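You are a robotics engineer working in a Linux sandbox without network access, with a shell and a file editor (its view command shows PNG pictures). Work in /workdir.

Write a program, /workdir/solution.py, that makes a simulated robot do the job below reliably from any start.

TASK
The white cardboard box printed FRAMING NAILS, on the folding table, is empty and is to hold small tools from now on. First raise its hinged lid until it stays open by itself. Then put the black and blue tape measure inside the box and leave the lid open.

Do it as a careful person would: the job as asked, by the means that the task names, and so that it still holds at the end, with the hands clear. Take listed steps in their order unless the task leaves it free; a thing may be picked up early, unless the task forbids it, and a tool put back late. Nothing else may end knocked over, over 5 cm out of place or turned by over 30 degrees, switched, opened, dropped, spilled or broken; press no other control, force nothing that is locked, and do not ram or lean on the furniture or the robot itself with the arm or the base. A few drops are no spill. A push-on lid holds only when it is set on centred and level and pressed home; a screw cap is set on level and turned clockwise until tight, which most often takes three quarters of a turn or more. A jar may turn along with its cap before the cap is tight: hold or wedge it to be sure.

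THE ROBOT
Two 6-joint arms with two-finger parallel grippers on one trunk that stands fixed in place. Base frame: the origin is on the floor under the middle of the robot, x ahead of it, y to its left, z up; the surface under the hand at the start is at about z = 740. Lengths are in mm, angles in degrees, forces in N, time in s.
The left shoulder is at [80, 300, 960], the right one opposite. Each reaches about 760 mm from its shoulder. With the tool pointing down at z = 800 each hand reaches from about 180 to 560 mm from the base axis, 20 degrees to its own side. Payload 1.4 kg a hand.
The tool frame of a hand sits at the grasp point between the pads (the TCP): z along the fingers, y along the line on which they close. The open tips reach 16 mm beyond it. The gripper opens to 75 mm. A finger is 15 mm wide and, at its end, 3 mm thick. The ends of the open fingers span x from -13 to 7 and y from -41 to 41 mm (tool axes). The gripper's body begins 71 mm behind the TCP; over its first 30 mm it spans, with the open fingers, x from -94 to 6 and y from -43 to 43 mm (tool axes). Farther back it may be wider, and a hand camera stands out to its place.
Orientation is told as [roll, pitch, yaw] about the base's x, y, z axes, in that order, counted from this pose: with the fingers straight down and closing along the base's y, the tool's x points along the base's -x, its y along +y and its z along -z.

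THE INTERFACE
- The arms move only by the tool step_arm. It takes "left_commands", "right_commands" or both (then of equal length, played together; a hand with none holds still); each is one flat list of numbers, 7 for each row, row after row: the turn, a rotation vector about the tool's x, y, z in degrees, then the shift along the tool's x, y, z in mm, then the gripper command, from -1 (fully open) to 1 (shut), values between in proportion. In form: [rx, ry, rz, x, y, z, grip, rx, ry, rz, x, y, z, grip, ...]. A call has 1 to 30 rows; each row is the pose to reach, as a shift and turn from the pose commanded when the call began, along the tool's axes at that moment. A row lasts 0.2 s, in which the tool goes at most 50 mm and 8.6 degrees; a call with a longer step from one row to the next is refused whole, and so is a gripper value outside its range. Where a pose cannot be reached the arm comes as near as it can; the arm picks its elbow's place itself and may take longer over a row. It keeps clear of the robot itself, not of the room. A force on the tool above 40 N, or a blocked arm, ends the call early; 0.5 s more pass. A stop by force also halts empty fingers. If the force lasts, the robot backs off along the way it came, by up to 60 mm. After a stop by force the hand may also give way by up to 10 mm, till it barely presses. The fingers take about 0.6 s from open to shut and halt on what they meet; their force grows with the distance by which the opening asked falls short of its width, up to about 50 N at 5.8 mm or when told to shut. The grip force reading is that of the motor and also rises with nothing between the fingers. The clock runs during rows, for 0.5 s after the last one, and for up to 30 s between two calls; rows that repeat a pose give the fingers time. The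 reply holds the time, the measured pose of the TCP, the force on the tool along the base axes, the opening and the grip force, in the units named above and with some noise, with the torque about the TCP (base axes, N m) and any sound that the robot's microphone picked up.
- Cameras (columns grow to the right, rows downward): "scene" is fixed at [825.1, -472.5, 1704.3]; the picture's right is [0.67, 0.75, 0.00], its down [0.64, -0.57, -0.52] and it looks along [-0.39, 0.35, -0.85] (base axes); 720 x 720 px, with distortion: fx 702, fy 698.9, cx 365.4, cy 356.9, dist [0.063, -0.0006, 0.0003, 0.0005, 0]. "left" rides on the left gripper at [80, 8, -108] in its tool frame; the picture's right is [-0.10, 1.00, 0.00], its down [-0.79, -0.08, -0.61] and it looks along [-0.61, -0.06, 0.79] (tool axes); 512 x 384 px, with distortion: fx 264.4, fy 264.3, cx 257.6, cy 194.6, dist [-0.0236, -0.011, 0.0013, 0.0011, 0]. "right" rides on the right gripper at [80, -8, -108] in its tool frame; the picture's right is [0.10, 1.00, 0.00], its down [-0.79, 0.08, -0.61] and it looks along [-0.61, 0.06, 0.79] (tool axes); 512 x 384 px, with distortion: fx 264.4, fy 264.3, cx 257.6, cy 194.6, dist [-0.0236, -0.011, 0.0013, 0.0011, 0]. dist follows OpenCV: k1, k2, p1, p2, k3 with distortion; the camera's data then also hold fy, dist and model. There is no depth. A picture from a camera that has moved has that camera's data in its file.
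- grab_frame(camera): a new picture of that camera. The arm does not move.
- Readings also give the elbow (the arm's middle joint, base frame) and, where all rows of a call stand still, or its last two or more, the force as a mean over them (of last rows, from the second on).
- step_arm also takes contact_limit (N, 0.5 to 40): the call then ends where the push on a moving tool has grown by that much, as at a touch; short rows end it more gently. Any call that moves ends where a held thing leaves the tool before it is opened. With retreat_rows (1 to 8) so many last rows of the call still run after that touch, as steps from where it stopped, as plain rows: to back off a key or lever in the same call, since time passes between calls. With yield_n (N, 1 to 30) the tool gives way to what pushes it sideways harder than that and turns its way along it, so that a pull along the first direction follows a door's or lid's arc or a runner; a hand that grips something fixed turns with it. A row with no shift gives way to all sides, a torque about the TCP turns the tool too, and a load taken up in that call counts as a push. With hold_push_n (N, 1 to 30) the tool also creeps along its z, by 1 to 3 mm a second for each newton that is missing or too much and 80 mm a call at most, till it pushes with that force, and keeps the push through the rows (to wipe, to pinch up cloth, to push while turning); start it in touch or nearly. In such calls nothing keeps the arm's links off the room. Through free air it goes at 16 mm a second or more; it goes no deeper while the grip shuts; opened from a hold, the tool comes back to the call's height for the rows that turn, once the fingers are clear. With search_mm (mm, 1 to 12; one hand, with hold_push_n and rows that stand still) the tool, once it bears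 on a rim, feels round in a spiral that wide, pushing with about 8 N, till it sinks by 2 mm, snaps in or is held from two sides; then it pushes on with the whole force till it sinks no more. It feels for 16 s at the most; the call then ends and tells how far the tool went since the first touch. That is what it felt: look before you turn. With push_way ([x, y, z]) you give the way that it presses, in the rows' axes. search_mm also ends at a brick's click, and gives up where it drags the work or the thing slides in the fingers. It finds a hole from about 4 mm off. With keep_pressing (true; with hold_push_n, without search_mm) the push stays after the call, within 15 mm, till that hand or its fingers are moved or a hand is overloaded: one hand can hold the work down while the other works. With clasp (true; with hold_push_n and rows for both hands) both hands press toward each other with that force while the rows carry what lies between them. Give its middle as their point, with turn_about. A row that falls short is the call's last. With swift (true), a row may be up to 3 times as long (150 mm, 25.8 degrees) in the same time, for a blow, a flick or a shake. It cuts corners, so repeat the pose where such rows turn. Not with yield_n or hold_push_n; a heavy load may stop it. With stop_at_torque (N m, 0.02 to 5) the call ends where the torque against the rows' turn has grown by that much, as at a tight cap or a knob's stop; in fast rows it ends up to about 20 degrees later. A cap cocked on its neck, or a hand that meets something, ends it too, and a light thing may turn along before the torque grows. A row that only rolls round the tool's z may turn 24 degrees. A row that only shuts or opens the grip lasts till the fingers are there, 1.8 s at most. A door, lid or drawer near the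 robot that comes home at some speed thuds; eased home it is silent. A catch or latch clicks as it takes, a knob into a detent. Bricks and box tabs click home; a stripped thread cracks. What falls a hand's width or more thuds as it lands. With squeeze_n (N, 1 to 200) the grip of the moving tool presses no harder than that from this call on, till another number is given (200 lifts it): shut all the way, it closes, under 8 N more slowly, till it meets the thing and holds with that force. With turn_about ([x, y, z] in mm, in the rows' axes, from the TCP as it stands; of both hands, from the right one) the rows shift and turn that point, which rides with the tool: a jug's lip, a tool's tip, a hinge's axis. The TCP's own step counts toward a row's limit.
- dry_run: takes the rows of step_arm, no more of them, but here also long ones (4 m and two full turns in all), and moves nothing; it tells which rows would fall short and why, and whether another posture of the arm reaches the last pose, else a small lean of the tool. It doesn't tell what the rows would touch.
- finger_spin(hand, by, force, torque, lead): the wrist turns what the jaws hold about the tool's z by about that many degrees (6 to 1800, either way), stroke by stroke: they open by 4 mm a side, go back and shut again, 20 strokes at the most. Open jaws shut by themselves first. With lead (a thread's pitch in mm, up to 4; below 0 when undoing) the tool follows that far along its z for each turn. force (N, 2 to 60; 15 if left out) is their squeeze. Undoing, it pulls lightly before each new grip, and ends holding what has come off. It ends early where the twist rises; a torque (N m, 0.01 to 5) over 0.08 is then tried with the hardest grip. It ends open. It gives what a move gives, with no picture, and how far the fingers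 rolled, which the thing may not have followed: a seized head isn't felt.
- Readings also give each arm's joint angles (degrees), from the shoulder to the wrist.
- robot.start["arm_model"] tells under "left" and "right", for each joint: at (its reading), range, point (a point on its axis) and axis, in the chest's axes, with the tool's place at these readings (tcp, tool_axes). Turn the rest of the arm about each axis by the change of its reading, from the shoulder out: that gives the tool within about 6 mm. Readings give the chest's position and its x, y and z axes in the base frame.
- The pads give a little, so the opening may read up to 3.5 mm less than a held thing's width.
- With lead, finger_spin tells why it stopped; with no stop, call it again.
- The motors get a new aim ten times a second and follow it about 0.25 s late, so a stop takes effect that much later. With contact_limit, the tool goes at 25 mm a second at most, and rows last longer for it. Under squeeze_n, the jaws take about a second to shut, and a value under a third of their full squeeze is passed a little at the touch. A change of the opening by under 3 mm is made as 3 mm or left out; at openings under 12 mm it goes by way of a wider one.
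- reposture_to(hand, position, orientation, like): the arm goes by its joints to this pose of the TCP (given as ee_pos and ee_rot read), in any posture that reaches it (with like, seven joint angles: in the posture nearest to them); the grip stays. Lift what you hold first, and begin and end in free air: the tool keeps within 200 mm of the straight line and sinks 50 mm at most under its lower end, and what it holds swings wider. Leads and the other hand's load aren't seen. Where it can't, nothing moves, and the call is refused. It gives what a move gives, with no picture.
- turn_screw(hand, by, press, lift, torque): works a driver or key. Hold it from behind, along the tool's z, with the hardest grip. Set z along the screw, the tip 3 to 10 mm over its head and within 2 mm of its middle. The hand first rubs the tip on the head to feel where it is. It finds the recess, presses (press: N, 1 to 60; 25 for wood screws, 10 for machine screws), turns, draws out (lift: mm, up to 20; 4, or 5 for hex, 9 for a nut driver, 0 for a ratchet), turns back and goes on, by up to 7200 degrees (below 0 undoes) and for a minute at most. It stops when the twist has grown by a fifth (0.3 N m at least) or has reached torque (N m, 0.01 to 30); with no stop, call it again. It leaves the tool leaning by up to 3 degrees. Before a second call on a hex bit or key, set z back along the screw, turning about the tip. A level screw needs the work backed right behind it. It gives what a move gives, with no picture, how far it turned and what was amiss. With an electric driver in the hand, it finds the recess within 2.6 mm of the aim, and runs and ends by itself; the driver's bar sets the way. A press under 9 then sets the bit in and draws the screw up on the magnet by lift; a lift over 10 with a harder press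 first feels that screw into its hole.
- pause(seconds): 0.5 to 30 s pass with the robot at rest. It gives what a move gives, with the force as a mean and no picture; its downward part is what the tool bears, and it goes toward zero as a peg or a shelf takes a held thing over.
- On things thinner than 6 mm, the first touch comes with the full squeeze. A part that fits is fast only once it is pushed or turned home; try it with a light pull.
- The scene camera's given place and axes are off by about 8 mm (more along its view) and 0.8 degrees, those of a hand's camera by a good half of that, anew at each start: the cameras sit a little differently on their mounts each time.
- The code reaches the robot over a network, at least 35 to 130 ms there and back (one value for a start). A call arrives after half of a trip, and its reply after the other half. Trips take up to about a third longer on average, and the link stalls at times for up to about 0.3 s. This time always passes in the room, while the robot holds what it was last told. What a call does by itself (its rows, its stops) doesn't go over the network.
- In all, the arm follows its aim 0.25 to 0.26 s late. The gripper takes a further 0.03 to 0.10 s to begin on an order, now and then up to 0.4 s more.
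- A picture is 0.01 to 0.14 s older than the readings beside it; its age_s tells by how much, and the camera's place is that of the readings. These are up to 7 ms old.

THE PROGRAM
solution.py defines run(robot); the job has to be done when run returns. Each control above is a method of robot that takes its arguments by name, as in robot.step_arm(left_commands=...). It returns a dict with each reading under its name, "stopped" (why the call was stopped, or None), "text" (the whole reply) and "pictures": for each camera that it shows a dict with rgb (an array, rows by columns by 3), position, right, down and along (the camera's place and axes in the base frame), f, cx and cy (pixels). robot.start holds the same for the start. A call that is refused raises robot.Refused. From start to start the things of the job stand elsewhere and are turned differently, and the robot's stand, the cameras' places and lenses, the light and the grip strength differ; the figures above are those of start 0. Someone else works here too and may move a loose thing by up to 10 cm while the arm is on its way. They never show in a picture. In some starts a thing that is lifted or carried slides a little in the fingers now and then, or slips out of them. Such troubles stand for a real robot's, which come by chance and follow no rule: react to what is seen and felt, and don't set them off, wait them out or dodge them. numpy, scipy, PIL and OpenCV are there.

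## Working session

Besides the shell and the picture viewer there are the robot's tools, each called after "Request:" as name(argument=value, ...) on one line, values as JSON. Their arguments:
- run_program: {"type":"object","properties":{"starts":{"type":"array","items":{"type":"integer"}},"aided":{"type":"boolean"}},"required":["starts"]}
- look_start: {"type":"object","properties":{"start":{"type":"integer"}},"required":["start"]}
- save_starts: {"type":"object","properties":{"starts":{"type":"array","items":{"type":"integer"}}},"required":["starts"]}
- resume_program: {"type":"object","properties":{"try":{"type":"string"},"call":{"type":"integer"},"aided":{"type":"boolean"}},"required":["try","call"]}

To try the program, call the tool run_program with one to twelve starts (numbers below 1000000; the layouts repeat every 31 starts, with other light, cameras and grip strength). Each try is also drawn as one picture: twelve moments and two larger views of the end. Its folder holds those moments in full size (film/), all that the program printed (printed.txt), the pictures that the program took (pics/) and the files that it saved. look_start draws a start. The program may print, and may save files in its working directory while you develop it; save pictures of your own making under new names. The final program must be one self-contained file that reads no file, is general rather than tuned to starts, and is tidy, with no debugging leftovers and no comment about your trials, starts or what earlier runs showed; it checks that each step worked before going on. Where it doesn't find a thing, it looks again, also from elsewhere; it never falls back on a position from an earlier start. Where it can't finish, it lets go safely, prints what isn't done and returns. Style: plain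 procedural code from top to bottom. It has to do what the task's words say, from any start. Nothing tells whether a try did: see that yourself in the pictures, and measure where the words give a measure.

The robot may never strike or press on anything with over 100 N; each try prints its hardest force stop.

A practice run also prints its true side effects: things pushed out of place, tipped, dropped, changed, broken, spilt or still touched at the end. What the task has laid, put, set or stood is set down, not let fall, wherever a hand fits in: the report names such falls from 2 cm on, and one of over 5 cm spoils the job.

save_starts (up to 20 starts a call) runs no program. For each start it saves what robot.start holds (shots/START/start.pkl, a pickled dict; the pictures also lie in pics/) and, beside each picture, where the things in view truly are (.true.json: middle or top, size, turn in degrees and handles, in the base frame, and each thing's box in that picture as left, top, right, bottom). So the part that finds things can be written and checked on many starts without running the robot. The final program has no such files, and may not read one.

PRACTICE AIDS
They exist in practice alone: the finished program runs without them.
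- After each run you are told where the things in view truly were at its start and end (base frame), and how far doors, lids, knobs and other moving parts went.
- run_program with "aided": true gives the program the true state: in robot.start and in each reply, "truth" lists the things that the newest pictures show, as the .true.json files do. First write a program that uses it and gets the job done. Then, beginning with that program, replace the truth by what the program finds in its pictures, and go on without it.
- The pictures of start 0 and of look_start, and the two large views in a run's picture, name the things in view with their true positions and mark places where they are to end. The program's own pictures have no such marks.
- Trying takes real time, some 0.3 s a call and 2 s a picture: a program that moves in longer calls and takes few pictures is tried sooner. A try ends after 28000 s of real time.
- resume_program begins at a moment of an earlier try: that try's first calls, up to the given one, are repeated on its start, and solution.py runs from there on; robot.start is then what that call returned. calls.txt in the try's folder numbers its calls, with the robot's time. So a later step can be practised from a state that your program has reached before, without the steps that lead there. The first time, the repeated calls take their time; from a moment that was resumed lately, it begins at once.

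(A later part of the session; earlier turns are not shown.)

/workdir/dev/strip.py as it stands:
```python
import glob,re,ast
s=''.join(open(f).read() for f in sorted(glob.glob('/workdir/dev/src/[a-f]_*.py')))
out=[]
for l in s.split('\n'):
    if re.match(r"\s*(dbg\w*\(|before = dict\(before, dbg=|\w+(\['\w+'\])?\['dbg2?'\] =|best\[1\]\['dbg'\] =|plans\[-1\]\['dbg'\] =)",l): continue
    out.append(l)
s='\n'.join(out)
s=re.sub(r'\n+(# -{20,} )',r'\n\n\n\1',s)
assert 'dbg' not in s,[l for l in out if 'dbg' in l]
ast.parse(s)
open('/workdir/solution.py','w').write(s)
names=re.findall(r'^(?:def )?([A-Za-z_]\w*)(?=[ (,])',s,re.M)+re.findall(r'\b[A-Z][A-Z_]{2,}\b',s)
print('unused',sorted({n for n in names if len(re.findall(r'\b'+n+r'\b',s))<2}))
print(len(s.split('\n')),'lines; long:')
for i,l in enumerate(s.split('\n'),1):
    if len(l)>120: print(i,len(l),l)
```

Request:
run_program(starts=[517,238,424,548], aided=true)

```text
start 517: the program ran to its end; ended at 138 s after 68 calls; force stops 0; side effects: none; picture: runs/040_start517/film.png
truly, at the start (base frame, mm): framing nail box lid middle [466.0, -124.0, 826.0], turned to -0.0 degrees (shut 0.0, open 125.0); tape measure middle [659.0, 164.0, 773.0], turned 34.0 degrees; framing nail box middle [465.0, -126.0, 782.0], turned 156.0 degrees; black tool case lid middle [363.0, -582.0, 933.0], turned to -0.0 degrees (shut 0.0, open 115.0); black tool case middle [361.0, -580.0, 832.0], turned 42.0 degrees; spirit level middle [460.0, -672.0, 854.0], turned 46.0 degrees; level rest block middle [456.0, -675.0, 784.0], turned 46.0 degrees; battery pack middle [608.0, -669.0, 790.0], turned -45.0 degrees
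truly, at the end (base frame, mm): framing nail box lid middle [416.0, -239.0, 896.0], turned to 119.0 degrees (shut 0.0, open 125.0); tape measure middle [431.0, -88.0, 776.0], turned 1.0 degrees; framing nail box inside top [465.0, -128.0, 743.0], turned 156.0 degrees; black tool case lid middle [363.0, -582.0, 933.0], turned to -0.0 degrees (shut 0.0, open 115.0); black tool case middle [361.0, -580.0, 832.0], turned 42.0 degrees; lag screw case lid middle [143.0, -759.0, 1012.0], turned to -0.0 degrees (shut 0.0, open 115.0); lag screw case middle [141.0, -757.0, 963.0], turned 41.0 degrees; cordless drill chuck middle [337.0, -795.0, 950.0], turned to 0.0 degrees (shut 0.0, open 360.0); spirit level middle [460.0, -672.0, 854.0], turned 46.0 degrees; parts organiser lid middle [126.0, -790.0, 916.0], turned to -0.0 degrees (shut 0.0, open 115.0); level rest block middle [456.0, -675.0, 784.0], turned 46.0 degrees; parts organiser middle [124.0, -788.0, 825.0], turned 48.0 degrees; cordless drill trigger middle [318.0, -879.0, 901.0], slid to -0.0 (shut 0.0, open 8.0); cordless drill middle [315.0, -891.0, 886.0], turned 77.0 degrees
truly, parts that move: framing nail box lid turns from 0 (shut) to 125 (open) degrees: -0 at the start, -0 to 119 on the way, 119 at the end; black tool case lid turns from 0 (shut) to 115 (open) degrees: -0 at the start, -0 to -0 on the way, -0 at the end; lag screw case lid turns from 0 (shut) to 115 (open) degrees: -0 at the start, -0 to -0 on the way, -0 at the end; cordless drill chuck turns from 0 (shut) to 360 (open) degrees: 0 at the start, 0 to 0 on the way, 0 at the end; parts organiser lid turns from 0 (shut) to 115 (open) degrees: -0 at the start, -0 to -0 on the way, -0 at the end; cordless drill trigger slides from 0 (shut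) to 8 (open) mm: -0 at the start, -0 to -0 on the way, -0 at the end
The lid is open and the tape measure is in the box.

start 238: the program ran to its end; ended at 98 s after 47 calls; force stops 0; side effects: none; picture: runs/040_start238/film.png
truly, at the start (base frame, mm): framing nail box lid middle [466.0, -124.0, 826.0], turned to -0.0 degrees (shut 0.0, open 125.0); tape measure middle [659.0, 164.0, 773.0], turned 34.0 degrees; framing nail box middle [465.0, -126.0, 782.0], turned 156.0 degrees; black tool case lid middle [363.0, -582.0, 933.0], turned to -0.0 degrees (shut 0.0, open 115.0); black tool case middle [361.0, -580.0, 832.0], turned 42.0 degrees; spirit level middle [460.0, -672.0, 854.0], turned 46.0 degrees; level rest block middle [456.0, -675.0, 784.0], turned 46.0 degrees
truly, at the end (base frame, mm): framing nail box lid middle [415.0, -241.0, 896.0], turned to 119.3 degrees (shut 0.0, open 125.0); tape measure middle [426.0, -106.0, 776.0], turned -60.0 degrees; framing nail box inside top [465.0, -131.0, 743.0], turned 156.0 degrees; black tool case lid middle [363.0, -582.0, 933.0], turned to -0.0 degrees (shut 0.0, open 115.0); black tool case middle [361.0, -580.0, 832.0], turned 42.0 degrees; lag screw case lid middle [143.0, -759.0, 1012.0], turned to -0.0 degrees (shut 0.0, open 115.0); lag screw case middle [141.0, -757.0, 963.0], turned 41.0 degrees; cordless drill chuck middle [337.0, -795.0, 950.0], turned to 0.0 degrees (shut 0.0, open 360.0); spirit level middle [460.0, -672.0, 854.0], turned 46.0 degrees; parts organiser lid middle [126.0, -790.0, 916.0], turned to -0.0 degrees (shut 0.0, open 115.0); level rest block middle [456.0, -675.0, 784.0], turned 46.0 degrees; parts organiser middle [124.0,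 -788.0, 825.0], turned 48.0 degrees
truly, parts that move: framing nail box lid turns from 0 (shut) to 125 (open) degrees: -0 at the start, -0 to 119.3 on the way, 119.3 at the end; black tool case lid turns from 0 (shut) to 115 (open) degrees: -0 at the start, -0 to -0 on the way, -0 at the end; lag screw case lid turns from 0 (shut) to 115 (open) degrees: -0 at the start, -0 to -0 on the way, -0 at the end; parts organiser lid turns from 0 (shut) to 115 (open) degrees: -0 at the start, -0 to -0 on the way, -0 at the end; cordless drill chuck turns from 0 (shut) to 360 (open) degrees: 0 at the start, 0 to 0 on the way, 0 at the end
The lid is open and the tape measure is in the box.

start 424: the program ran to its end; ended at 100 s after 49 calls; force stops 0; side effects: none; picture: runs/040_start424/film.png
truly, at the start (base frame, mm): framing nail box lid middle [466.0, -124.0, 826.0], turned to -0.0 degrees (shut 0.0, open 125.0); tape measure middle [659.0, 164.0, 773.0], turned 34.0 degrees; framing nail box middle [465.0, -126.0, 782.0], turned 156.0 degrees; black tool case middle [361.0, -580.0, 832.0], turned 42.0 degrees; spirit level middle [460.0, -672.0, 854.0], turned 46.0 degrees; level rest block middle [456.0, -675.0, 784.0], turned 46.0 degrees
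truly, at the end (base frame, mm): framing nail box lid middle [415.0, -242.0, 895.0], turned to 120.1 degrees (shut 0.0, open 125.0); tape measure middle [416.0, -102.0, 776.0], turned -60.0 degrees; framing nail box inside top [465.0, -130.0, 743.0], turned 156.0 degrees; black tool case lid middle [363.0, -582.0, 933.0], turned to -0.0 degrees (shut 0.0, open 115.0); black tool case middle [361.0, -580.0, 832.0], turned 42.0 degrees; lag screw case lid middle [143.0, -759.0, 1012.0], turned to -0.0 degrees (shut 0.0, open 115.0); lag screw case middle [141.0, -757.0, 963.0], turned 41.0 degrees; cordless drill chuck middle [337.0, -795.0, 950.0], turned to 0.0 degrees (shut 0.0, open 360.0); spirit level middle [460.0, -672.0, 854.0], turned 46.0 degrees; parts organiser lid middle [126.0, -790.0, 916.0], turned to -0.0 degrees (shut 0.0, open 115.0); parts organiser middle [124.0, -788.0, 825.0], turned 48.0 degrees; cordless drill middle [315.0, -891.0, 886.0], turned 77.0 degrees
truly, parts that move: framing nail box lid turns from 0 (shut) to 125 (open) degrees: -0 at the start, -0 to 120.1 on the way, 120.1 at the end; black tool case lid turns from 0 (shut) to 115 (open) degrees: -0 at the start, -0 to -0 on the way, -0 at the end; lag screw case lid turns from 0 (shut) to 115 (open) degrees: -0 at the start, -0 to -0 on the way, -0 at the end; parts organiser lid turns from 0 (shut) to 115 (open) degrees: -0 at the start, -0 to -0 on the way, -0 at the end; cordless drill chuck turns from 0 (shut) to 360 (open) degrees: 0 at the start, 0 to 0 on the way, 0 at the end
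The lid is open and the tape measure is in the box.

start 548: the program ran to its end; ended at 100 s after 49 calls; force stops 0; side effects: none; picture: runs/040_start548/film.png
truly, at the start (base frame, mm): framing nail box lid middle [466.0, -124.0, 826.0], turned to -0.0 degrees (shut 0.0, open 125.0); tape measure middle [659.0, 164.0, 773.0], turned 34.0 degrees; framing nail box middle [465.0, -126.0, 782.0], turned 156.0 degrees; black tool case lid middle [363.0, -582.0, 933.0], turned to -0.0 degrees (shut 0.0, open 115.0); black tool case middle [361.0, -580.0, 832.0], turned 42.0 degrees; spirit level middle [460.0, -672.0, 854.0], turned 46.0 degrees; level rest block middle [456.0, -675.0, 784.0], turned 46.0 degrees; battery pack middle [608.0, -669.0, 790.0], turned -45.0 degrees
truly, at the end (base frame, mm): framing nail box lid middle [416.0, -240.0, 895.0], turned to 119.7 degrees (shut 0.0, open 125.0); tape measure middle [428.0, -109.0, 776.0], turned -58.0 degrees; framing nail box inside top [465.0, -129.0, 743.0], turned 156.0 degrees; black tool case lid middle [363.0, -582.0, 933.0], turned to -0.0 degrees (shut 0.0, open 115.0); black tool case middle [361.0, -580.0, 832.0], turned 42.0 degrees; lag screw case lid middle [143.0, -759.0, 1012.0], turned to -0.0 degrees (shut 0.0, open 115.0); lag screw case middle [141.0, -757.0, 963.0], turned 41.0 degrees; cordless drill chuck middle [337.0, -795.0, 950.0], turned to 0.0 degrees (shut 0.0, open 360.0); spirit level middle [460.0, -672.0, 854.0], turned 46.0 degrees; parts organiser lid middle [126.0, -790.0, 916.0], turned to -0.0 degrees (shut 0.0, open 115.0); level rest block middle [456.0, -675.0, 784.0], turned 46.0 degrees; parts organiser middle [124.0, -788.0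, 825.0], turned 48.0 degrees; cordless drill middle [315.0, -891.0, 886.0], turned 77.0 degrees
truly, parts that move: framing nail box lid turns from 0 (shut) to 125 (open) degrees: -0 at the start, -0 to 119.7 on the way, 119.7 at the end; black tool case lid turns from 0 (shut) to 115 (open) degrees: -0 at the start, -0 to -0 on the way, -0 at the end; lag screw case lid turns from 0 (shut) to 115 (open) degrees: -0 at the start, -0 to -0 on the way, -0 at the end; cordless drill chuck turns from 0 (shut) to 360 (open) degrees: 0 at the start, 0 to 0 on the way, 0 at the end; parts organiser lid turns from 0 (shut) to 115 (open) degrees: -0 at the start, -0 to -0 on the way, -0 at the end
The lid is open and the tape measure is in the box.
```

```bash
cd /workdir/runs; for s in 517 238 424 548; do echo == $s; grep -v "^   t\|^  move\| down " 040_start$s/log.txt | cut -c1-170 | sed -n '8,40p'; grep -A5 gripped 040_start$s/log.txt | cut -c1-230 | head -7; done
```

```text
== 517
  0.0 tape err [-10. -13.   1.] -2 w30 score 1.09
  0.0 left take 5.2 heading 32 tilt 30 lean -15 inside True
  0.0 tape err [ 8. -8. 15.] -2 w30 score 1.57
  0.0 tape err [ 8. -5. 14.] 1 w30 score 1.62
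  0.0 left way of 1
  0.0 left MISSED [ 6.8 -1.6 13.1] 
 67.4 left take 9.4 heading 35 tilt 38 lean -15 inside True
 67.4 tape err [ 7. -9. 17.] -0 w30 score 1.63
 67.4 tape err [-1. -7. 17.] 1 w30 score 1.57
 67.4 left way of 1
 80.0 left gripped 31.8 err [5.7 1.1 6.9] | tape [667.0, 159.0, 776.0] 37.0 13
time: 83.6
left_ee_pos: [675.2, 152.9, 871.6]
left_ee_rot: [-22.9, -38.4, 48.4]
left_force: [5.5, -1.9, 0.8]
left_ft_torque: [0.02, 0.09, -0.03]
left_opening: 0.0
left_grip_force: 44.5
left_joint angles: [15.9, 59.9, 0.0, 47.6, 32.8, 110.3, 48.8]
left_elbow: [298.8, 231.8, 1093.1]
right_ee_pos: [243.2, -481.5, 1036.6]
right_ee_rot: [-0.7, -35.0, -44.5]
right_force: [1.0, -0.5, 0.7]
right_ft_torque: [-0.01, 0.02, 0.06]
right_opening: 75.0
right_grip_force: 0.2
right_joint angles: [-44.2, -24.5, 0.0, 114.8, 54.7, 90.8, 0.2]
right_elbow: [-4.0, -238.0, 1200.0]
left joints allow a turn about the tool's z of: [170.0, -70.0]
chest position: [0.1, 0.1, 960.0]
chest axes: [[1.0, 0.0, 0.0], [0.0, 1.0, 0.0], [0.0, 0.0, 1.0]]
stopped in row 2 (left hand): the held thing left the tool; the commanded pose is now the measured one
 83.6 left STOP stopped in row 2 (left hand): the held thing left the tool; the commanded pose is now the measured one | tape [669.0, 154.0, 773.0] 34.0 1
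 80.0 left gripped 31.8 err [5.7 1.1 6.9] | tape [667.0, 159.0, 776.0] 37.0 13
  move from [666.7 157.4 809.2] to [666.7 157.4 854.2] (1 poses) joints [-15.7  60.9  48.1  34.5  20.3 -48.7  11.5] lead [ 0.15  0.45 -0.3  -0.35 -0.27  0.25]
   t 82.2 pos [650.3, 161.0, 824.4] rot [-14.1, -34.1, 43.0] F [-5.2, 1.8, -5.1] T [0.0, -0.1, 0.06] J [15.6, 62.9, 0.0, 48.7, 37.0, 109.7, 48.7] ik [-15.7  62.6  49.4  36.6  19.8 -48.7  12.3] open 31.8
  move from [650.3 161.  824.4] to [666.7 157.4 854.2] (1 poses) joints [-15.7  60.9  48.1  34.5  20.3 -48.7  11.5] lead [ 0.15 -0.45 -0.3   0.35 -0.27  0.25]
   t 83.6 pos [675.2, 152.9, 871.6] rot [-22.9, -38.4, 48.4] F [5.5, -1.9, 0.8] T [0.02, 0.09, -0.03] J [15.9, 59.9, 0.0, 47.6, 32.8, 110.3, 48.8] ik [-15.9  59.7  48.1  32.6  20.3 -48.9  11.4] open 0.0
time: 83.6
--
== 238
  0.0 tape err [ -8. -10.   1.] -0 w30 score 0.91
  0.0 left take 5.4 heading 34 tilt 30 lean -15 inside True
  0.0 tape err [ 7. -8. 13.] -2 w30 score 1.53
  0.0 tape err [ 6. -5. 13.] -1 w30 score 1.58
  0.0 left way of 1
 65.0 left gripped 31.8 err [2.7 1.3 0.8] | tape [661.0, 162.0, 776.0] 35.0 11
 69.2 left put 2.0 inside True open 31.8 | tape [653.0, 164.0, 823.0] 34.0 12
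 69.2 stay err [ -6. -10.] -0 lid 119 [70.  8.] | tape [428.0, -104.0, 876.0] -59.0 2
 85.0 left let go | tape [426.0, -106.0, 776.0] -60.0 1
 85.0 tape err [ -1. -21.  20.] -3 w30 score 0.91
 85.0 box err [ -6. -10.] -0 lid 119 [95. 23.]
 85.0 end None
 65.0 left gripped 31.8 err [2.7 1.3 0.8] | tape [661.0, 162.0, 776.0] 35.0 11
  move from [667.9 158.9 799. ] to [656.2 161.6 844. ] (1 poses) joints [-13.4  64.4  40.9  43.3  12.  -46.8   7.2] lead [ 0.15  0.45 -0.3   0.35 -0.27  0.  ]
   t 67.5 pos [645.5, 163.7, 819.7] rot [-14.0, -26.8, 39.7] F [12.1, -3.0, -4.2] T [0.05, 0.0, 0.01] J [13.3, 66.8, 0.0, 40.3, 45.1, 101.8, 46.8] ik [-13.4  66.5  41.1  44.7  11.8 -46.8   7.3] open 31.8
  move from [645.5 163.7 819.7] to [656.2 161.6 844. ] (1 poses) joints [-13.4  64.4  40.9  43.3  12.  -46.8   7.2] lead [ 0.13 -0.45  0.3   0.35 -0.26 -0.02]
   t 68.5 pos [652.6, 162.9, 835.8] rot [-16.2, -28.6, 40.9] F [-0.1, 0.9, -5.3] T [0.0, -0.04, 0.02] J [13.3, 64.8, 0.0, 41.7, 43.1, 102.1, 46.8] ik [-13.4  64.6  42.   43.   12.2 -46.9   7.8] open 31.8
  move from [652.6 162.9 835.8] to [656.2 161.6 844. ] (1 poses) joints [-13.4  64.4  40.9  43.3  12.  -46.8   7.2] lead [ 0.07 -0.45  0.   -0.35  0.27 -0.05]
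== 424
  0.0 tape err [ -9. -13.   1.] -1 w30 score 1.35
  0.0 left take 5.4 heading 33 tilt 30 lean -15 inside True
  0.0 tape err [ 8. -9. 12.] -1 w30 score 1.57
  0.0 tape err [ 5. -6. 13.] 0 w30 score 1.62
  0.0 left way of 1
 67.2 left gripped 31.6 err [-0.5  1.3 -2.4] | tape [661.0, 163.0, 776.0] 35.0 12
 70.8 left put 2.0 inside True open 31.6 | tape [648.0, 166.0, 816.0] 35.0 12
 70.8 stay err [-10. -13.] 0 lid 119 [64. 26.] | tape [428.0, -104.0, 867.0] -59.0 5
 86.6 left let go | tape [416.0, -102.0, 776.0] -60.0 1
 86.6 tape err [  8. -28.  18.] -2 w30 score 0.93
 86.6 box err [ -9. -13.] 0 lid 119 [87. 29.]
 86.6 end None
 67.2 left gripped 31.6 err [-0.5  1.3 -2.4] | tape [661.0, 163.0, 776.0] 35.0 12
  move from [664.6 158.  795.2] to [652.9 160.7 840.2] (1 poses) joints [-13.6  64.2  41.9  43.2  12.3 -47.7   7.7] lead [ 0.15  0.45 -0.3   0.31 -0.24  0.25]
   t 69.8 pos [641.3, 162.4, 814.7] rot [-13.2, -26.4, 40.1] F [12.2, -2.7, -3.1] T [0.01, -0.02, 0.0] J [13.7, 66.7, 0.0, 41.3, 45.1, 102.3, 47.7] ik [-13.8  66.5  41.9  44.9  12.4 -47.8   7.7] open 31.6
  move from [641.3 162.4 814.7] to [652.9 160.7 840.2] (1 poses) joints [-13.6  64.2  41.9  43.2  12.3 -47.7   7.7] lead [ 0.12 -0.45  0.3   0.35 -0.23  0.23]
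   t 70.8 pos [650.4, 161.5, 838.1] rot [-16.3, -28.3, 41.5] F [0.5, -1.4, -4.4] T [-0.01, 0.01, 0.0] J [13.6, 64.4, 0.0, 41.8, 43.7, 102.3, 47.6] ik [-13.6  64.   42.6  43.3  12.3 -47.7   8.1] open 31.6
 70.8 left put 2.0 inside True open 31.6 | tape [648.0, 166.0, 816.0] 35.0 12
== 548
  0.0 tape err [ -7. -10.   1.] 4 w30 score 1.04
  0.0 left take 5.7 heading 38 tilt 30 lean -15 inside True
  0.0 tape err [ 5. -9. 15.] 1 w30 score 1.59
  0.0 tape err [ 2. -7. 14.] 2 w30 score 1.59
  0.0 left way of 1
 66.8 left gripped 32.0 err [ 2.   1.7 -1.2] | tape [662.0, 163.0, 776.0] 39.0 10
 70.3 left put 2.0 inside True open 32.0 | tape [652.0, 164.0, 816.0] 39.0 10
 70.3 stay err [ -7. -11.] 1 lid 118 [59. 14.] | tape [428.0, -104.0, 878.0] -58.0 2
 87.4 left let go | tape [428.0, -109.0, 776.0] -58.0 1
 87.4 tape err [ -4. -17.   8.] -5 w30 score 0.90
 87.4 box err [ -7. -12.] 1 lid 119 [88. 28.]
 87.4 end None
 66.8 left gripped 32.0 err [ 2.   1.7 -1.2] | tape [662.0, 163.0, 776.0] 39.0 10
  move from [664.4 157.4 798.2] to [656.6 159.2 843.2] (1 poses) joints [-14.3  65.3  39.4  44.6  14.9 -50.5   6.4] lead [ 0.15  0.45 -0.3  -0.35 -0.27  0.25]
   t 69.0 pos [644.3, 161.3, 819.3] rot [-13.1, -27.3, 42.9] F [16.2, -4.5, -3.8] T [0.02, 0.09, -0.01] J [14.2, 67.8, 0.0, 38.3, 47.3, 104.6, 50.5] ik [-14.3  67.6  38.7  47.1  14.6 -50.5   6.1] open 32.0
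  move from [644.3 161.3 819.3] to [656.6 159.2 843.2] (1 poses) joints [-14.3  65.3  39.4  44.6  14.9 -50.5   6.4] lead [ 0.11 -0.45 -0.12  0.35 -0.25  0.21]
   t 70.3 pos [654.2, 160.6, 840.0] rot [-16.5, -29.4, 44.7] F [-11.4, 2.8, -4.6] T [-0.06, -0.13, 0.02] J [14.1, 65.3, 0.0, 39.8, 44.7, 104.8, 50.5] ik [-14.2  65.   40.5  44.3  14.8 -50.5   7. ] open 32.0
 70.3 left put 2.0 inside True open 32.0 | tape [652.0, 164.0, 816.0] 39.0 10
```

```bash
cd /workdir/dev && python strip.py && cp ../solution.py final_v5.py && sed -n '82,360p' ../solution.py
```

```text
unused ['BORDER_REPLICATE', 'BQW', 'FRAMING', 'INMNOHKQ', 'INTER_AREA', 'Lengths', 'MORPH_CLOSE', 'MORPH_ELLIPSE', 'MORPH_OPEN', 'MORPH_TOPHAT', 'NAILS']
1487 lines; long:

# ---------------------------------------------------------------- pictures

def camera_axes(picture):
    return np.array([picture['right'], picture['down'], picture['along']], float).T


def seen_from(picture, origin, axes):
    """The picture with its camera's pose told in another frame."""
    return dict(picture, position=(picture['position'] - origin) @ axes,
                **{name: np.asarray(picture[name]) @ axes for name in ('right', 'down', 'along')})


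def project(picture, points):
    """Pixels of base-frame points; points behind the camera land far outside the picture."""
    local = (points - picture['position']) @ camera_axes(picture)
    depth = np.maximum(local[..., 2], 1e-3)
    x, y = local[..., 0] / depth, local[..., 1] / depth
    k1, k2, p1, p2, k3 = picture.get('dist', np.zeros(5))
    r2 = np.minimum(x * x + y * y, 2.0)
    gain = 1 + r2 * (k1 + r2 * (k2 + r2 * k3))
    u = (x * gain + np.clip(2 * p1 * x * y + p2 * (r2 + 2 * x * x), -1, 1)) * picture['f']
    v = (y * gain + np.clip(2 * p2 * x * y + p1 * (r2 + 2 * y * y), -1, 1)) * picture.get('fy', picture['f'])
    return np.clip(np.stack([u + picture['cx'], v + picture['cy']], -1), -9000, 9000)


def sight_lines(picture, pixels):
    """Unit vectors from the camera through the pixels."""
    lens = np.array([[picture['f'], 0, picture['cx']], [0, picture.get('fy', picture['f']), picture['cy']], [0, 0, 1]])
    flat = cv2.undistortPoints(np.reshape(pixels, (-1, 1, 2)).astype(float), lens,
                               np.asarray(picture.get('dist', np.zeros(5)), float))[:, 0]
    rays = np.c_[flat, np.ones(len(flat))] @ camera_axes(picture).T
    return (rays / np.linalg.norm(rays, axis=1, keepdims=True)).reshape(np.shape(pixels)[:-1] + (3,))


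def point_at_height(picture, pixels, height):
    """Where the lines of sight through the pixels meet a level plane."""
    rays = sight_lines(picture, pixels)
    return picture['position'] + rays * (height - picture['position'][2]) / np.minimum(rays[..., 2:], -1e-3)


def in_picture(picture, pixels, margin=0):
    rows, columns = picture['rgb'].shape[:2]
    return ((pixels >= margin) & (pixels <= [columns - 1 - margin, rows - 1 - margin])).all(-1)


def sample(image, pixels):
    return map_coordinates(image, [pixels[..., 1], pixels[..., 0]], order=1, mode='constant')


def ink_on_plane(picture, origin, axes, xs, ys):
    """The picture laid flat on a plane, as how much darker each spot is than the paper round it."""
    x, y = np.meshgrid(xs, ys)
    pixels = project(picture, origin + x[..., None] * axes[:, 0] + y[..., None] * axes[:, 1]).astype(np.float32)
    flat = cv2.remap(picture['rgb'][..., 0].astype(np.float32), pixels, None, cv2.INTER_LINEAR)
    size = 2 * int(7 / (xs[1] - xs[0])) + 1
    paper = cv2.morphologyEx(flat, cv2.MORPH_CLOSE, cv2.getStructuringElement(cv2.MORPH_ELLIPSE, (size, size)))
    return (paper - flat) / (paper + 8)


def correlate(image, pattern):
    """Normalised correlation at every shift, which blank parts of the image cannot win."""
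    pattern = pattern - pattern.mean()
    flat = np.full_like(pattern, 1 / pattern.size)
    spread = cv2.matchTemplate(image * image, flat, cv2.TM_CCORR) - cv2.matchTemplate(image, flat, cv2.TM_CCORR) ** 2
    return cv2.matchTemplate(image, pattern, cv2.TM_CCORR) / (pattern.size * pattern.std() * np.sqrt(spread + 0.002))


# ---------------------------------------------------------------- the hands' cameras

# The outline of an open finger as its hand's camera sees it, in the tool frame.
FINGER_OUTLINE = np.array([[-27, 38, -14], [-17.7, 38, 0], [-11.5, 38, 9], [-4, 38, 14.5], [6, 38, 16], [6, 40.6, 16],
                           [6, 42.9, 5], [6, 44.3, -5], [6, 48.8, -19]])
MOUNT_ERRORS = grid(*[np.arange(-14, 15)] * 3)


def finger_match(picture):
    """For each possible error of the camera's place on the hand, how well the open fingers' outline fits."""
    light = cv2.GaussianBlur(np.log(picture['rgb'][..., 0].astype(np.float32) + 8), (0, 0), 1.2)
    total = 0
    for side in (1, -1):
        corners = project(picture, FINGER_OUTLINE * [1, side, 1] + MOUNT_ERRORS[:, None])
        edges = np.diff(corners, axis=1)
        outward = 1.5 * side * edges[..., ::-1] * [1, -1] / np.linalg.norm(edges, axis=-1, keepdims=True)
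        for share in (0.25, 0.75):
            spots = corners[:, :-1] + share * edges
            contrast = sample(light, spots + outward) - sample(light, spots - outward)
            total += np.minimum(np.maximum(contrast, -0.5 * contrast), 0.5).mean(1) / 4
    return total


# ---------------------------------------------------------------- the lid's lettering

def search_lettering(picture, near, span, yaws):
    """The shut box whose lid matches the picture best within span of a point."""
    small = cv2.resize(LETTERING[:160, :234], None, fx=0.5, fy=0.5, interpolation=cv2.INTER_AREA)
    steps = np.arange(-span - 120, span + 121, 2.0)
    ink = ink_on_plane(picture, [near[0], near[1], TABLE + BOX_HEIGHT + LID_THICKNESS], np.eye(3), steps, steps)
    ink = cv2.GaussianBlur(ink, (0, 0), 1.0)
    best = (-1, None)
    for yaw in yaws:
        warp = cv2.getRotationMatrix2D((58.5, 40.0), -yaw, 1) + [[0, 0, 1.5], [0, 0, 20]]
        pattern = cv2.GaussianBlur(cv2.warpAffine(small, warp, (121, 121)), (0, 0), 1.0)
        _, score, _, (column, row) = cv2.minMaxLoc(correlate(ink, pattern))
        if score > best[0]:
            middle = np.array([near[0] + steps[column + 60], near[1] + steps[row + 60], TABLE + BOX_HEIGHT])
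            best = (score, {'at': middle - turn(Z, yaw) @ [0, BOX_DEPTH / 2, 0], 'yaw': float(yaw), 'lid': 0.0})
    return best[1]


def lettering_marks():
    """Spots of the lettering (column, row) that have edges both ways, so that they can be found again."""
    strength = cv2.cornerMinEigenVal(LETTERING, 19)
    marks = [(c, r) for c in range(27, 210, 10) for r in (28, 40, 53, 92, 108, 124)]
    return np.array([m for m in marks if strength[m[1], m[0]] > 0.12 * strength.max()])


MARKS = lettering_marks()
MARK_POINTS = np.c_[MARKS + 0.5 - [BOX_HALF_LENGTH, 0], np.full(len(MARKS), LID_THICKNESS)]


def match_marks(picture, origin, axes, span, half):
    """The marks that are found within span of where the lid's pose puts them, and their pixels."""
    pad = span + half
    xs, ys = np.arange(-pad, 235 + pad) + 0.5 - BOX_HALF_LENGTH, np.arange(-pad, 161 + pad) + 0.5
    ink = ink_on_plane(picture, origin + axes[:, 2] * LID_THICKNESS, axes, xs, ys)
    found, seen = [], []
    for point, (column, row) in zip(MARK_POINTS, MARKS):
        window = ink[row:row + 2 * pad + 1, column:column + 2 * pad + 1]
        patch = LETTERING[row - half:row + half + 1, column - half:column + half + 1]
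        scores = correlate(window, patch)
        _, score, _, (u, v) = cv2.minMaxLoc(scores)
        if score > 0.6 and 0 < u < 2 * span and 0 < v < 2 * span:
            peak = [(a - c) / (2 * (a + c - 2 * score) - 1e-6)
                    for a, c in (scores[v, [u - 1, u + 1]], scores[[v - 1, v + 1], u])]
            found.append(point)
            seen.append(point + [u - span + peak[0], v - span + peak[1], 0])
    return np.reshape(found, (-1, 3)), project(picture, origin + np.reshape(seen, (-1, 3)) @ axes.T)


def fit_lettering(picture, origin, axes, span):
    """The pose of the lid as this camera sees it, from a rough one, and how many marks agree with it."""
    start_origin, start_axes, eye = origin, axes, np.asarray(picture['position'])

    def moved(change):
        swing = Rotation.from_rotvec(change[:3], degrees=True).as_matrix()
        return eye + swing @ (start_origin - eye) + change[3:], swing @ start_axes

    def misses(change):
        at, turned = moved(change)
        return project(picture, at + points @ turned.T) - pixels

    change = np.zeros(6)
    for reach, half in ((span, 20), (15, 16), (7, 12), (4, 12)):
        points, pixels = match_marks(picture, origin, axes, reach, half)
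        if len(points) >= 5 and reach > 10:
            seen = point_at_height(seen_from(picture, origin, axes), pixels, LID_THICKNESS)[:, :2].astype(np.float32)
            agree = cv2.estimateAffine2D(points[:, :2].astype(np.float32), seen, ransacReprojThreshold=3.0)[1][:, 0] > 0
            points, pixels = points[agree], pixels[agree]
        if len(points) < 5:
            return 0, origin, axes
        change = least_squares(lambda c: np.r_[misses(c).ravel(), c[:3] / 8, c[3:] / 60], change, loss='soft_l1').x
        origin, axes = moved(change)
    return int((np.linalg.norm(misses(change), axis=1) < 1.2).sum()), origin, axes


def read_lid_from_hand(picture, box):
    """Like fit_lettering, for a hand's camera, whose aim is known only within some degrees."""
    eye, best = np.asarray(picture['position']), (0, None, None)
    for lean in ([0, 0, 0], [4, 0, 0], [-4, 0, 0], [0, 4, 0], [0, -4, 0]):
        swing = Rotation.from_rotvec(lean, degrees=True).as_matrix()
        fit = fit_lettering(picture, eye + swing @ (box['at'] - eye), swing @ lid_axes(box), 40)
        best = max(best, fit, key=lambda f: f[0])
        if best[0] >= 35:
            break
    return best


# ---------------------------------------------------------------- finding the box

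def edge_field(image, blur=1.0):
    """For each pixel a complex number: its size tells how surely an edge runs there, half its angle across it."""
    light = cv2.GaussianBlur(np.log(image.astype(np.float32) + 12), (0, 0), 0.7 * blur)
    dx, dy = cv2.Sobel(light, -1, 1, 0), cv2.Sobel(light, -1, 0, 1)
    real, imaginary, energy = (cv2.GaussianBlur(part.sum(-1), (0, 0), 1.2 * blur)
                               for part in (dx * dx - dy * dy, 2 * dx * dy, dx * dx + dy * dy))
    return (real + 1j * imaginary) / (energy + 3 * np.median(energy) + 1e-6)


def hidden(points, eye, blocks):
    """Whether one of the blocks lies between the eye and each point."""
    result = np.zeros((eye - points).shape[:-1], bool)
    for middle, axes, half, rounding in blocks:
        start, sight = (points - middle) @ axes, (eye - points) @ axes
        length = np.linalg.norm(sight, axis=-1)
        faces = np.array([(side * (half + rounding) - start) / (sight + 1e-9) for side in (1, -1)])
        result = result | (np.maximum(faces.min(0).max(-1), 6 / length) < np.minimum(faces.max(0).min(-1), 1))
    return result


def dashes(*corners):
    """Short pieces, each a pair of ends, along the line through the corners."""
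    runs = [np.linspace(a, b, int(np.linalg.norm(np.subtract(b, a)) / 8) + 1) for a, b in zip(corners, corners[1:])]
    return np.concatenate([np.stack([run[:-1], run[1:]], 1) for run in runs])


def ring(grow, z):
    """The corners of the box's outline at a height, grown outward, with the first one repeated."""
    x, near, far = BOX_HALF_LENGTH + grow, -grow, BOX_DEPTH + grow
    return [(-x, near, z), (-x, far, z), (x, far, z), (x, near, z), (-x, near, z)]


TRAY_EDGES = np.concatenate([dashes(*ring(-1, 0.5)), dashes(*ring(-3.5, BOX_FLOOR - BOX_HEIGHT)),
                             dashes(*ring(0.5, -BOX_HEIGHT))]
                            + [dashes(*ends) for ends in zip(ring(-1, 0)[:4], ring(-1, -BOX_HEIGHT))])
LID_EDGES = np.concatenate([dashes(*ring(0.2, 1)[:4]),
                            dashes((-TAB_HALF_WIDTH, TAB_END + 0.2, 1), (TAB_HALF_WIDTH, TAB_END + 0.2, 1))])
# A lid that is lower than this cannot be told from the rim by its edges.
LID_AJAR = 12.0
LID_ANGLES = np.arange(8, 130, 2.0)


def edge_match(picture, field, box, in_front):
    """How well each piece of the tray's and the lid's edges shows in the picture; 0 where it is hidden."""
    ends = box['at'] + np.concatenate([TRAY_EDGES @ box_axes(box).T, LID_EDGES @ lid_axes(box).T])
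    pixels = project(picture, ends)
    along = (pixels[:, 1] - pixels[:, 0]) @ [1, 1j]
    match = -(sample(field, pixels.mean(1)) * np.conj(along) ** 2).real / (np.abs(along) ** 2 + 1)
    unseen = hidden(ends.mean(1), picture['position'], wall_blocks(box) + lid_blocks(box) + in_front)
    return np.where(unseen | ~in_picture(picture, pixels.mean(1), 2), 0, match - 0.3)


def best_fit(misfit, starts, steps):
    """The least misfit near the best of the starts, sought in steps of about the given sizes, and its values."""
    start = np.array(min(starts, key=misfit))
    options = {'initial_simplex': np.vstack([start, start + np.diag(steps)]), 'xatol': 0.2, 'fatol': 1}
    result = minimize(misfit, start, method='Nelder-Mead', options=options)
    return result.fun, result.x


def shows_box(match):
    """Whether enough of both the tray's and the lid's edges was found."""
    return match[:len(TRAY_EDGES)].sum() > 25 and match[len(TRAY_EDGES):].sum() > 7


def lid_surprise(lid, before):
    """The evidence that is needed to believe in a lid's angle that is not the expected one."""
    return min(abs(lid - before['lid']) / 6, 10)


def rim_guesses(picture, before, span):
    """The few places (x, y, yaw) within span of where the box was at which its rim fits the picture's edges best."""
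    steps = np.arange(-span - 150, span + 151, 2.0)
    plane = box_middle(before) + np.stack([*np.meshgrid(steps, steps), np.zeros((len(steps),) * 2)], -1)
    flat = edge_field(cv2.remap(picture['rgb'], project(picture, plane).astype(np.float32), None, cv2.INTER_LINEAR,
                                borderMode=cv2.BORDER_REPLICATE))
    flat = np.dstack([flat.real, flat.imag]).astype(np.float32)
    guesses = []
    for yaw in before['yaw'] + np.arange(-70, 71, 2.0):
        rim = np.zeros((151, 151, 2), np.float32)
        corners = ((np.array(ring(-1, 0)) - [0, BOX_DEPTH / 2, 0]) @ turn(Z, yaw).T)[:, :2] / 2 + 75
        for a, b in zip(corners, corners[1:]):
            across = -np.exp(2j * np.angle((b - a) @ [1, 1j]))
            cv2.line(rim, a.round().astype(int).tolist(), b.round().astype(int).tolist(), (across.real, across.imag))
        _, score, _, (column, row) = cv2.minMaxLoc(cv2.matchTemplate(flat, rim, cv2.TM_CCORR))
        guesses.append((score / np.count_nonzero(rim.any(-1)), *plane[row + 75, column + 75, :2], yaw))
    return [guess[1:] for guess in sorted(guesses)[-4:]]


def find_open_box(picture, before, span, in_front):
    """The box whose rim and raised lid fit the picture's edges best within span of where it was, or None."""
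    field = edge_field(picture['rgb'])

    def box_at(values):
        x, y, yaw, lid = values
        return {'at': [x, y, before['at'][2]] - turn(Z, yaw) @ [0, BOX_DEPTH / 2, 0], 'yaw': yaw,
                'lid': max(lid, min(before['lid'], LID_AJAR))}

    def misfit(values):
```

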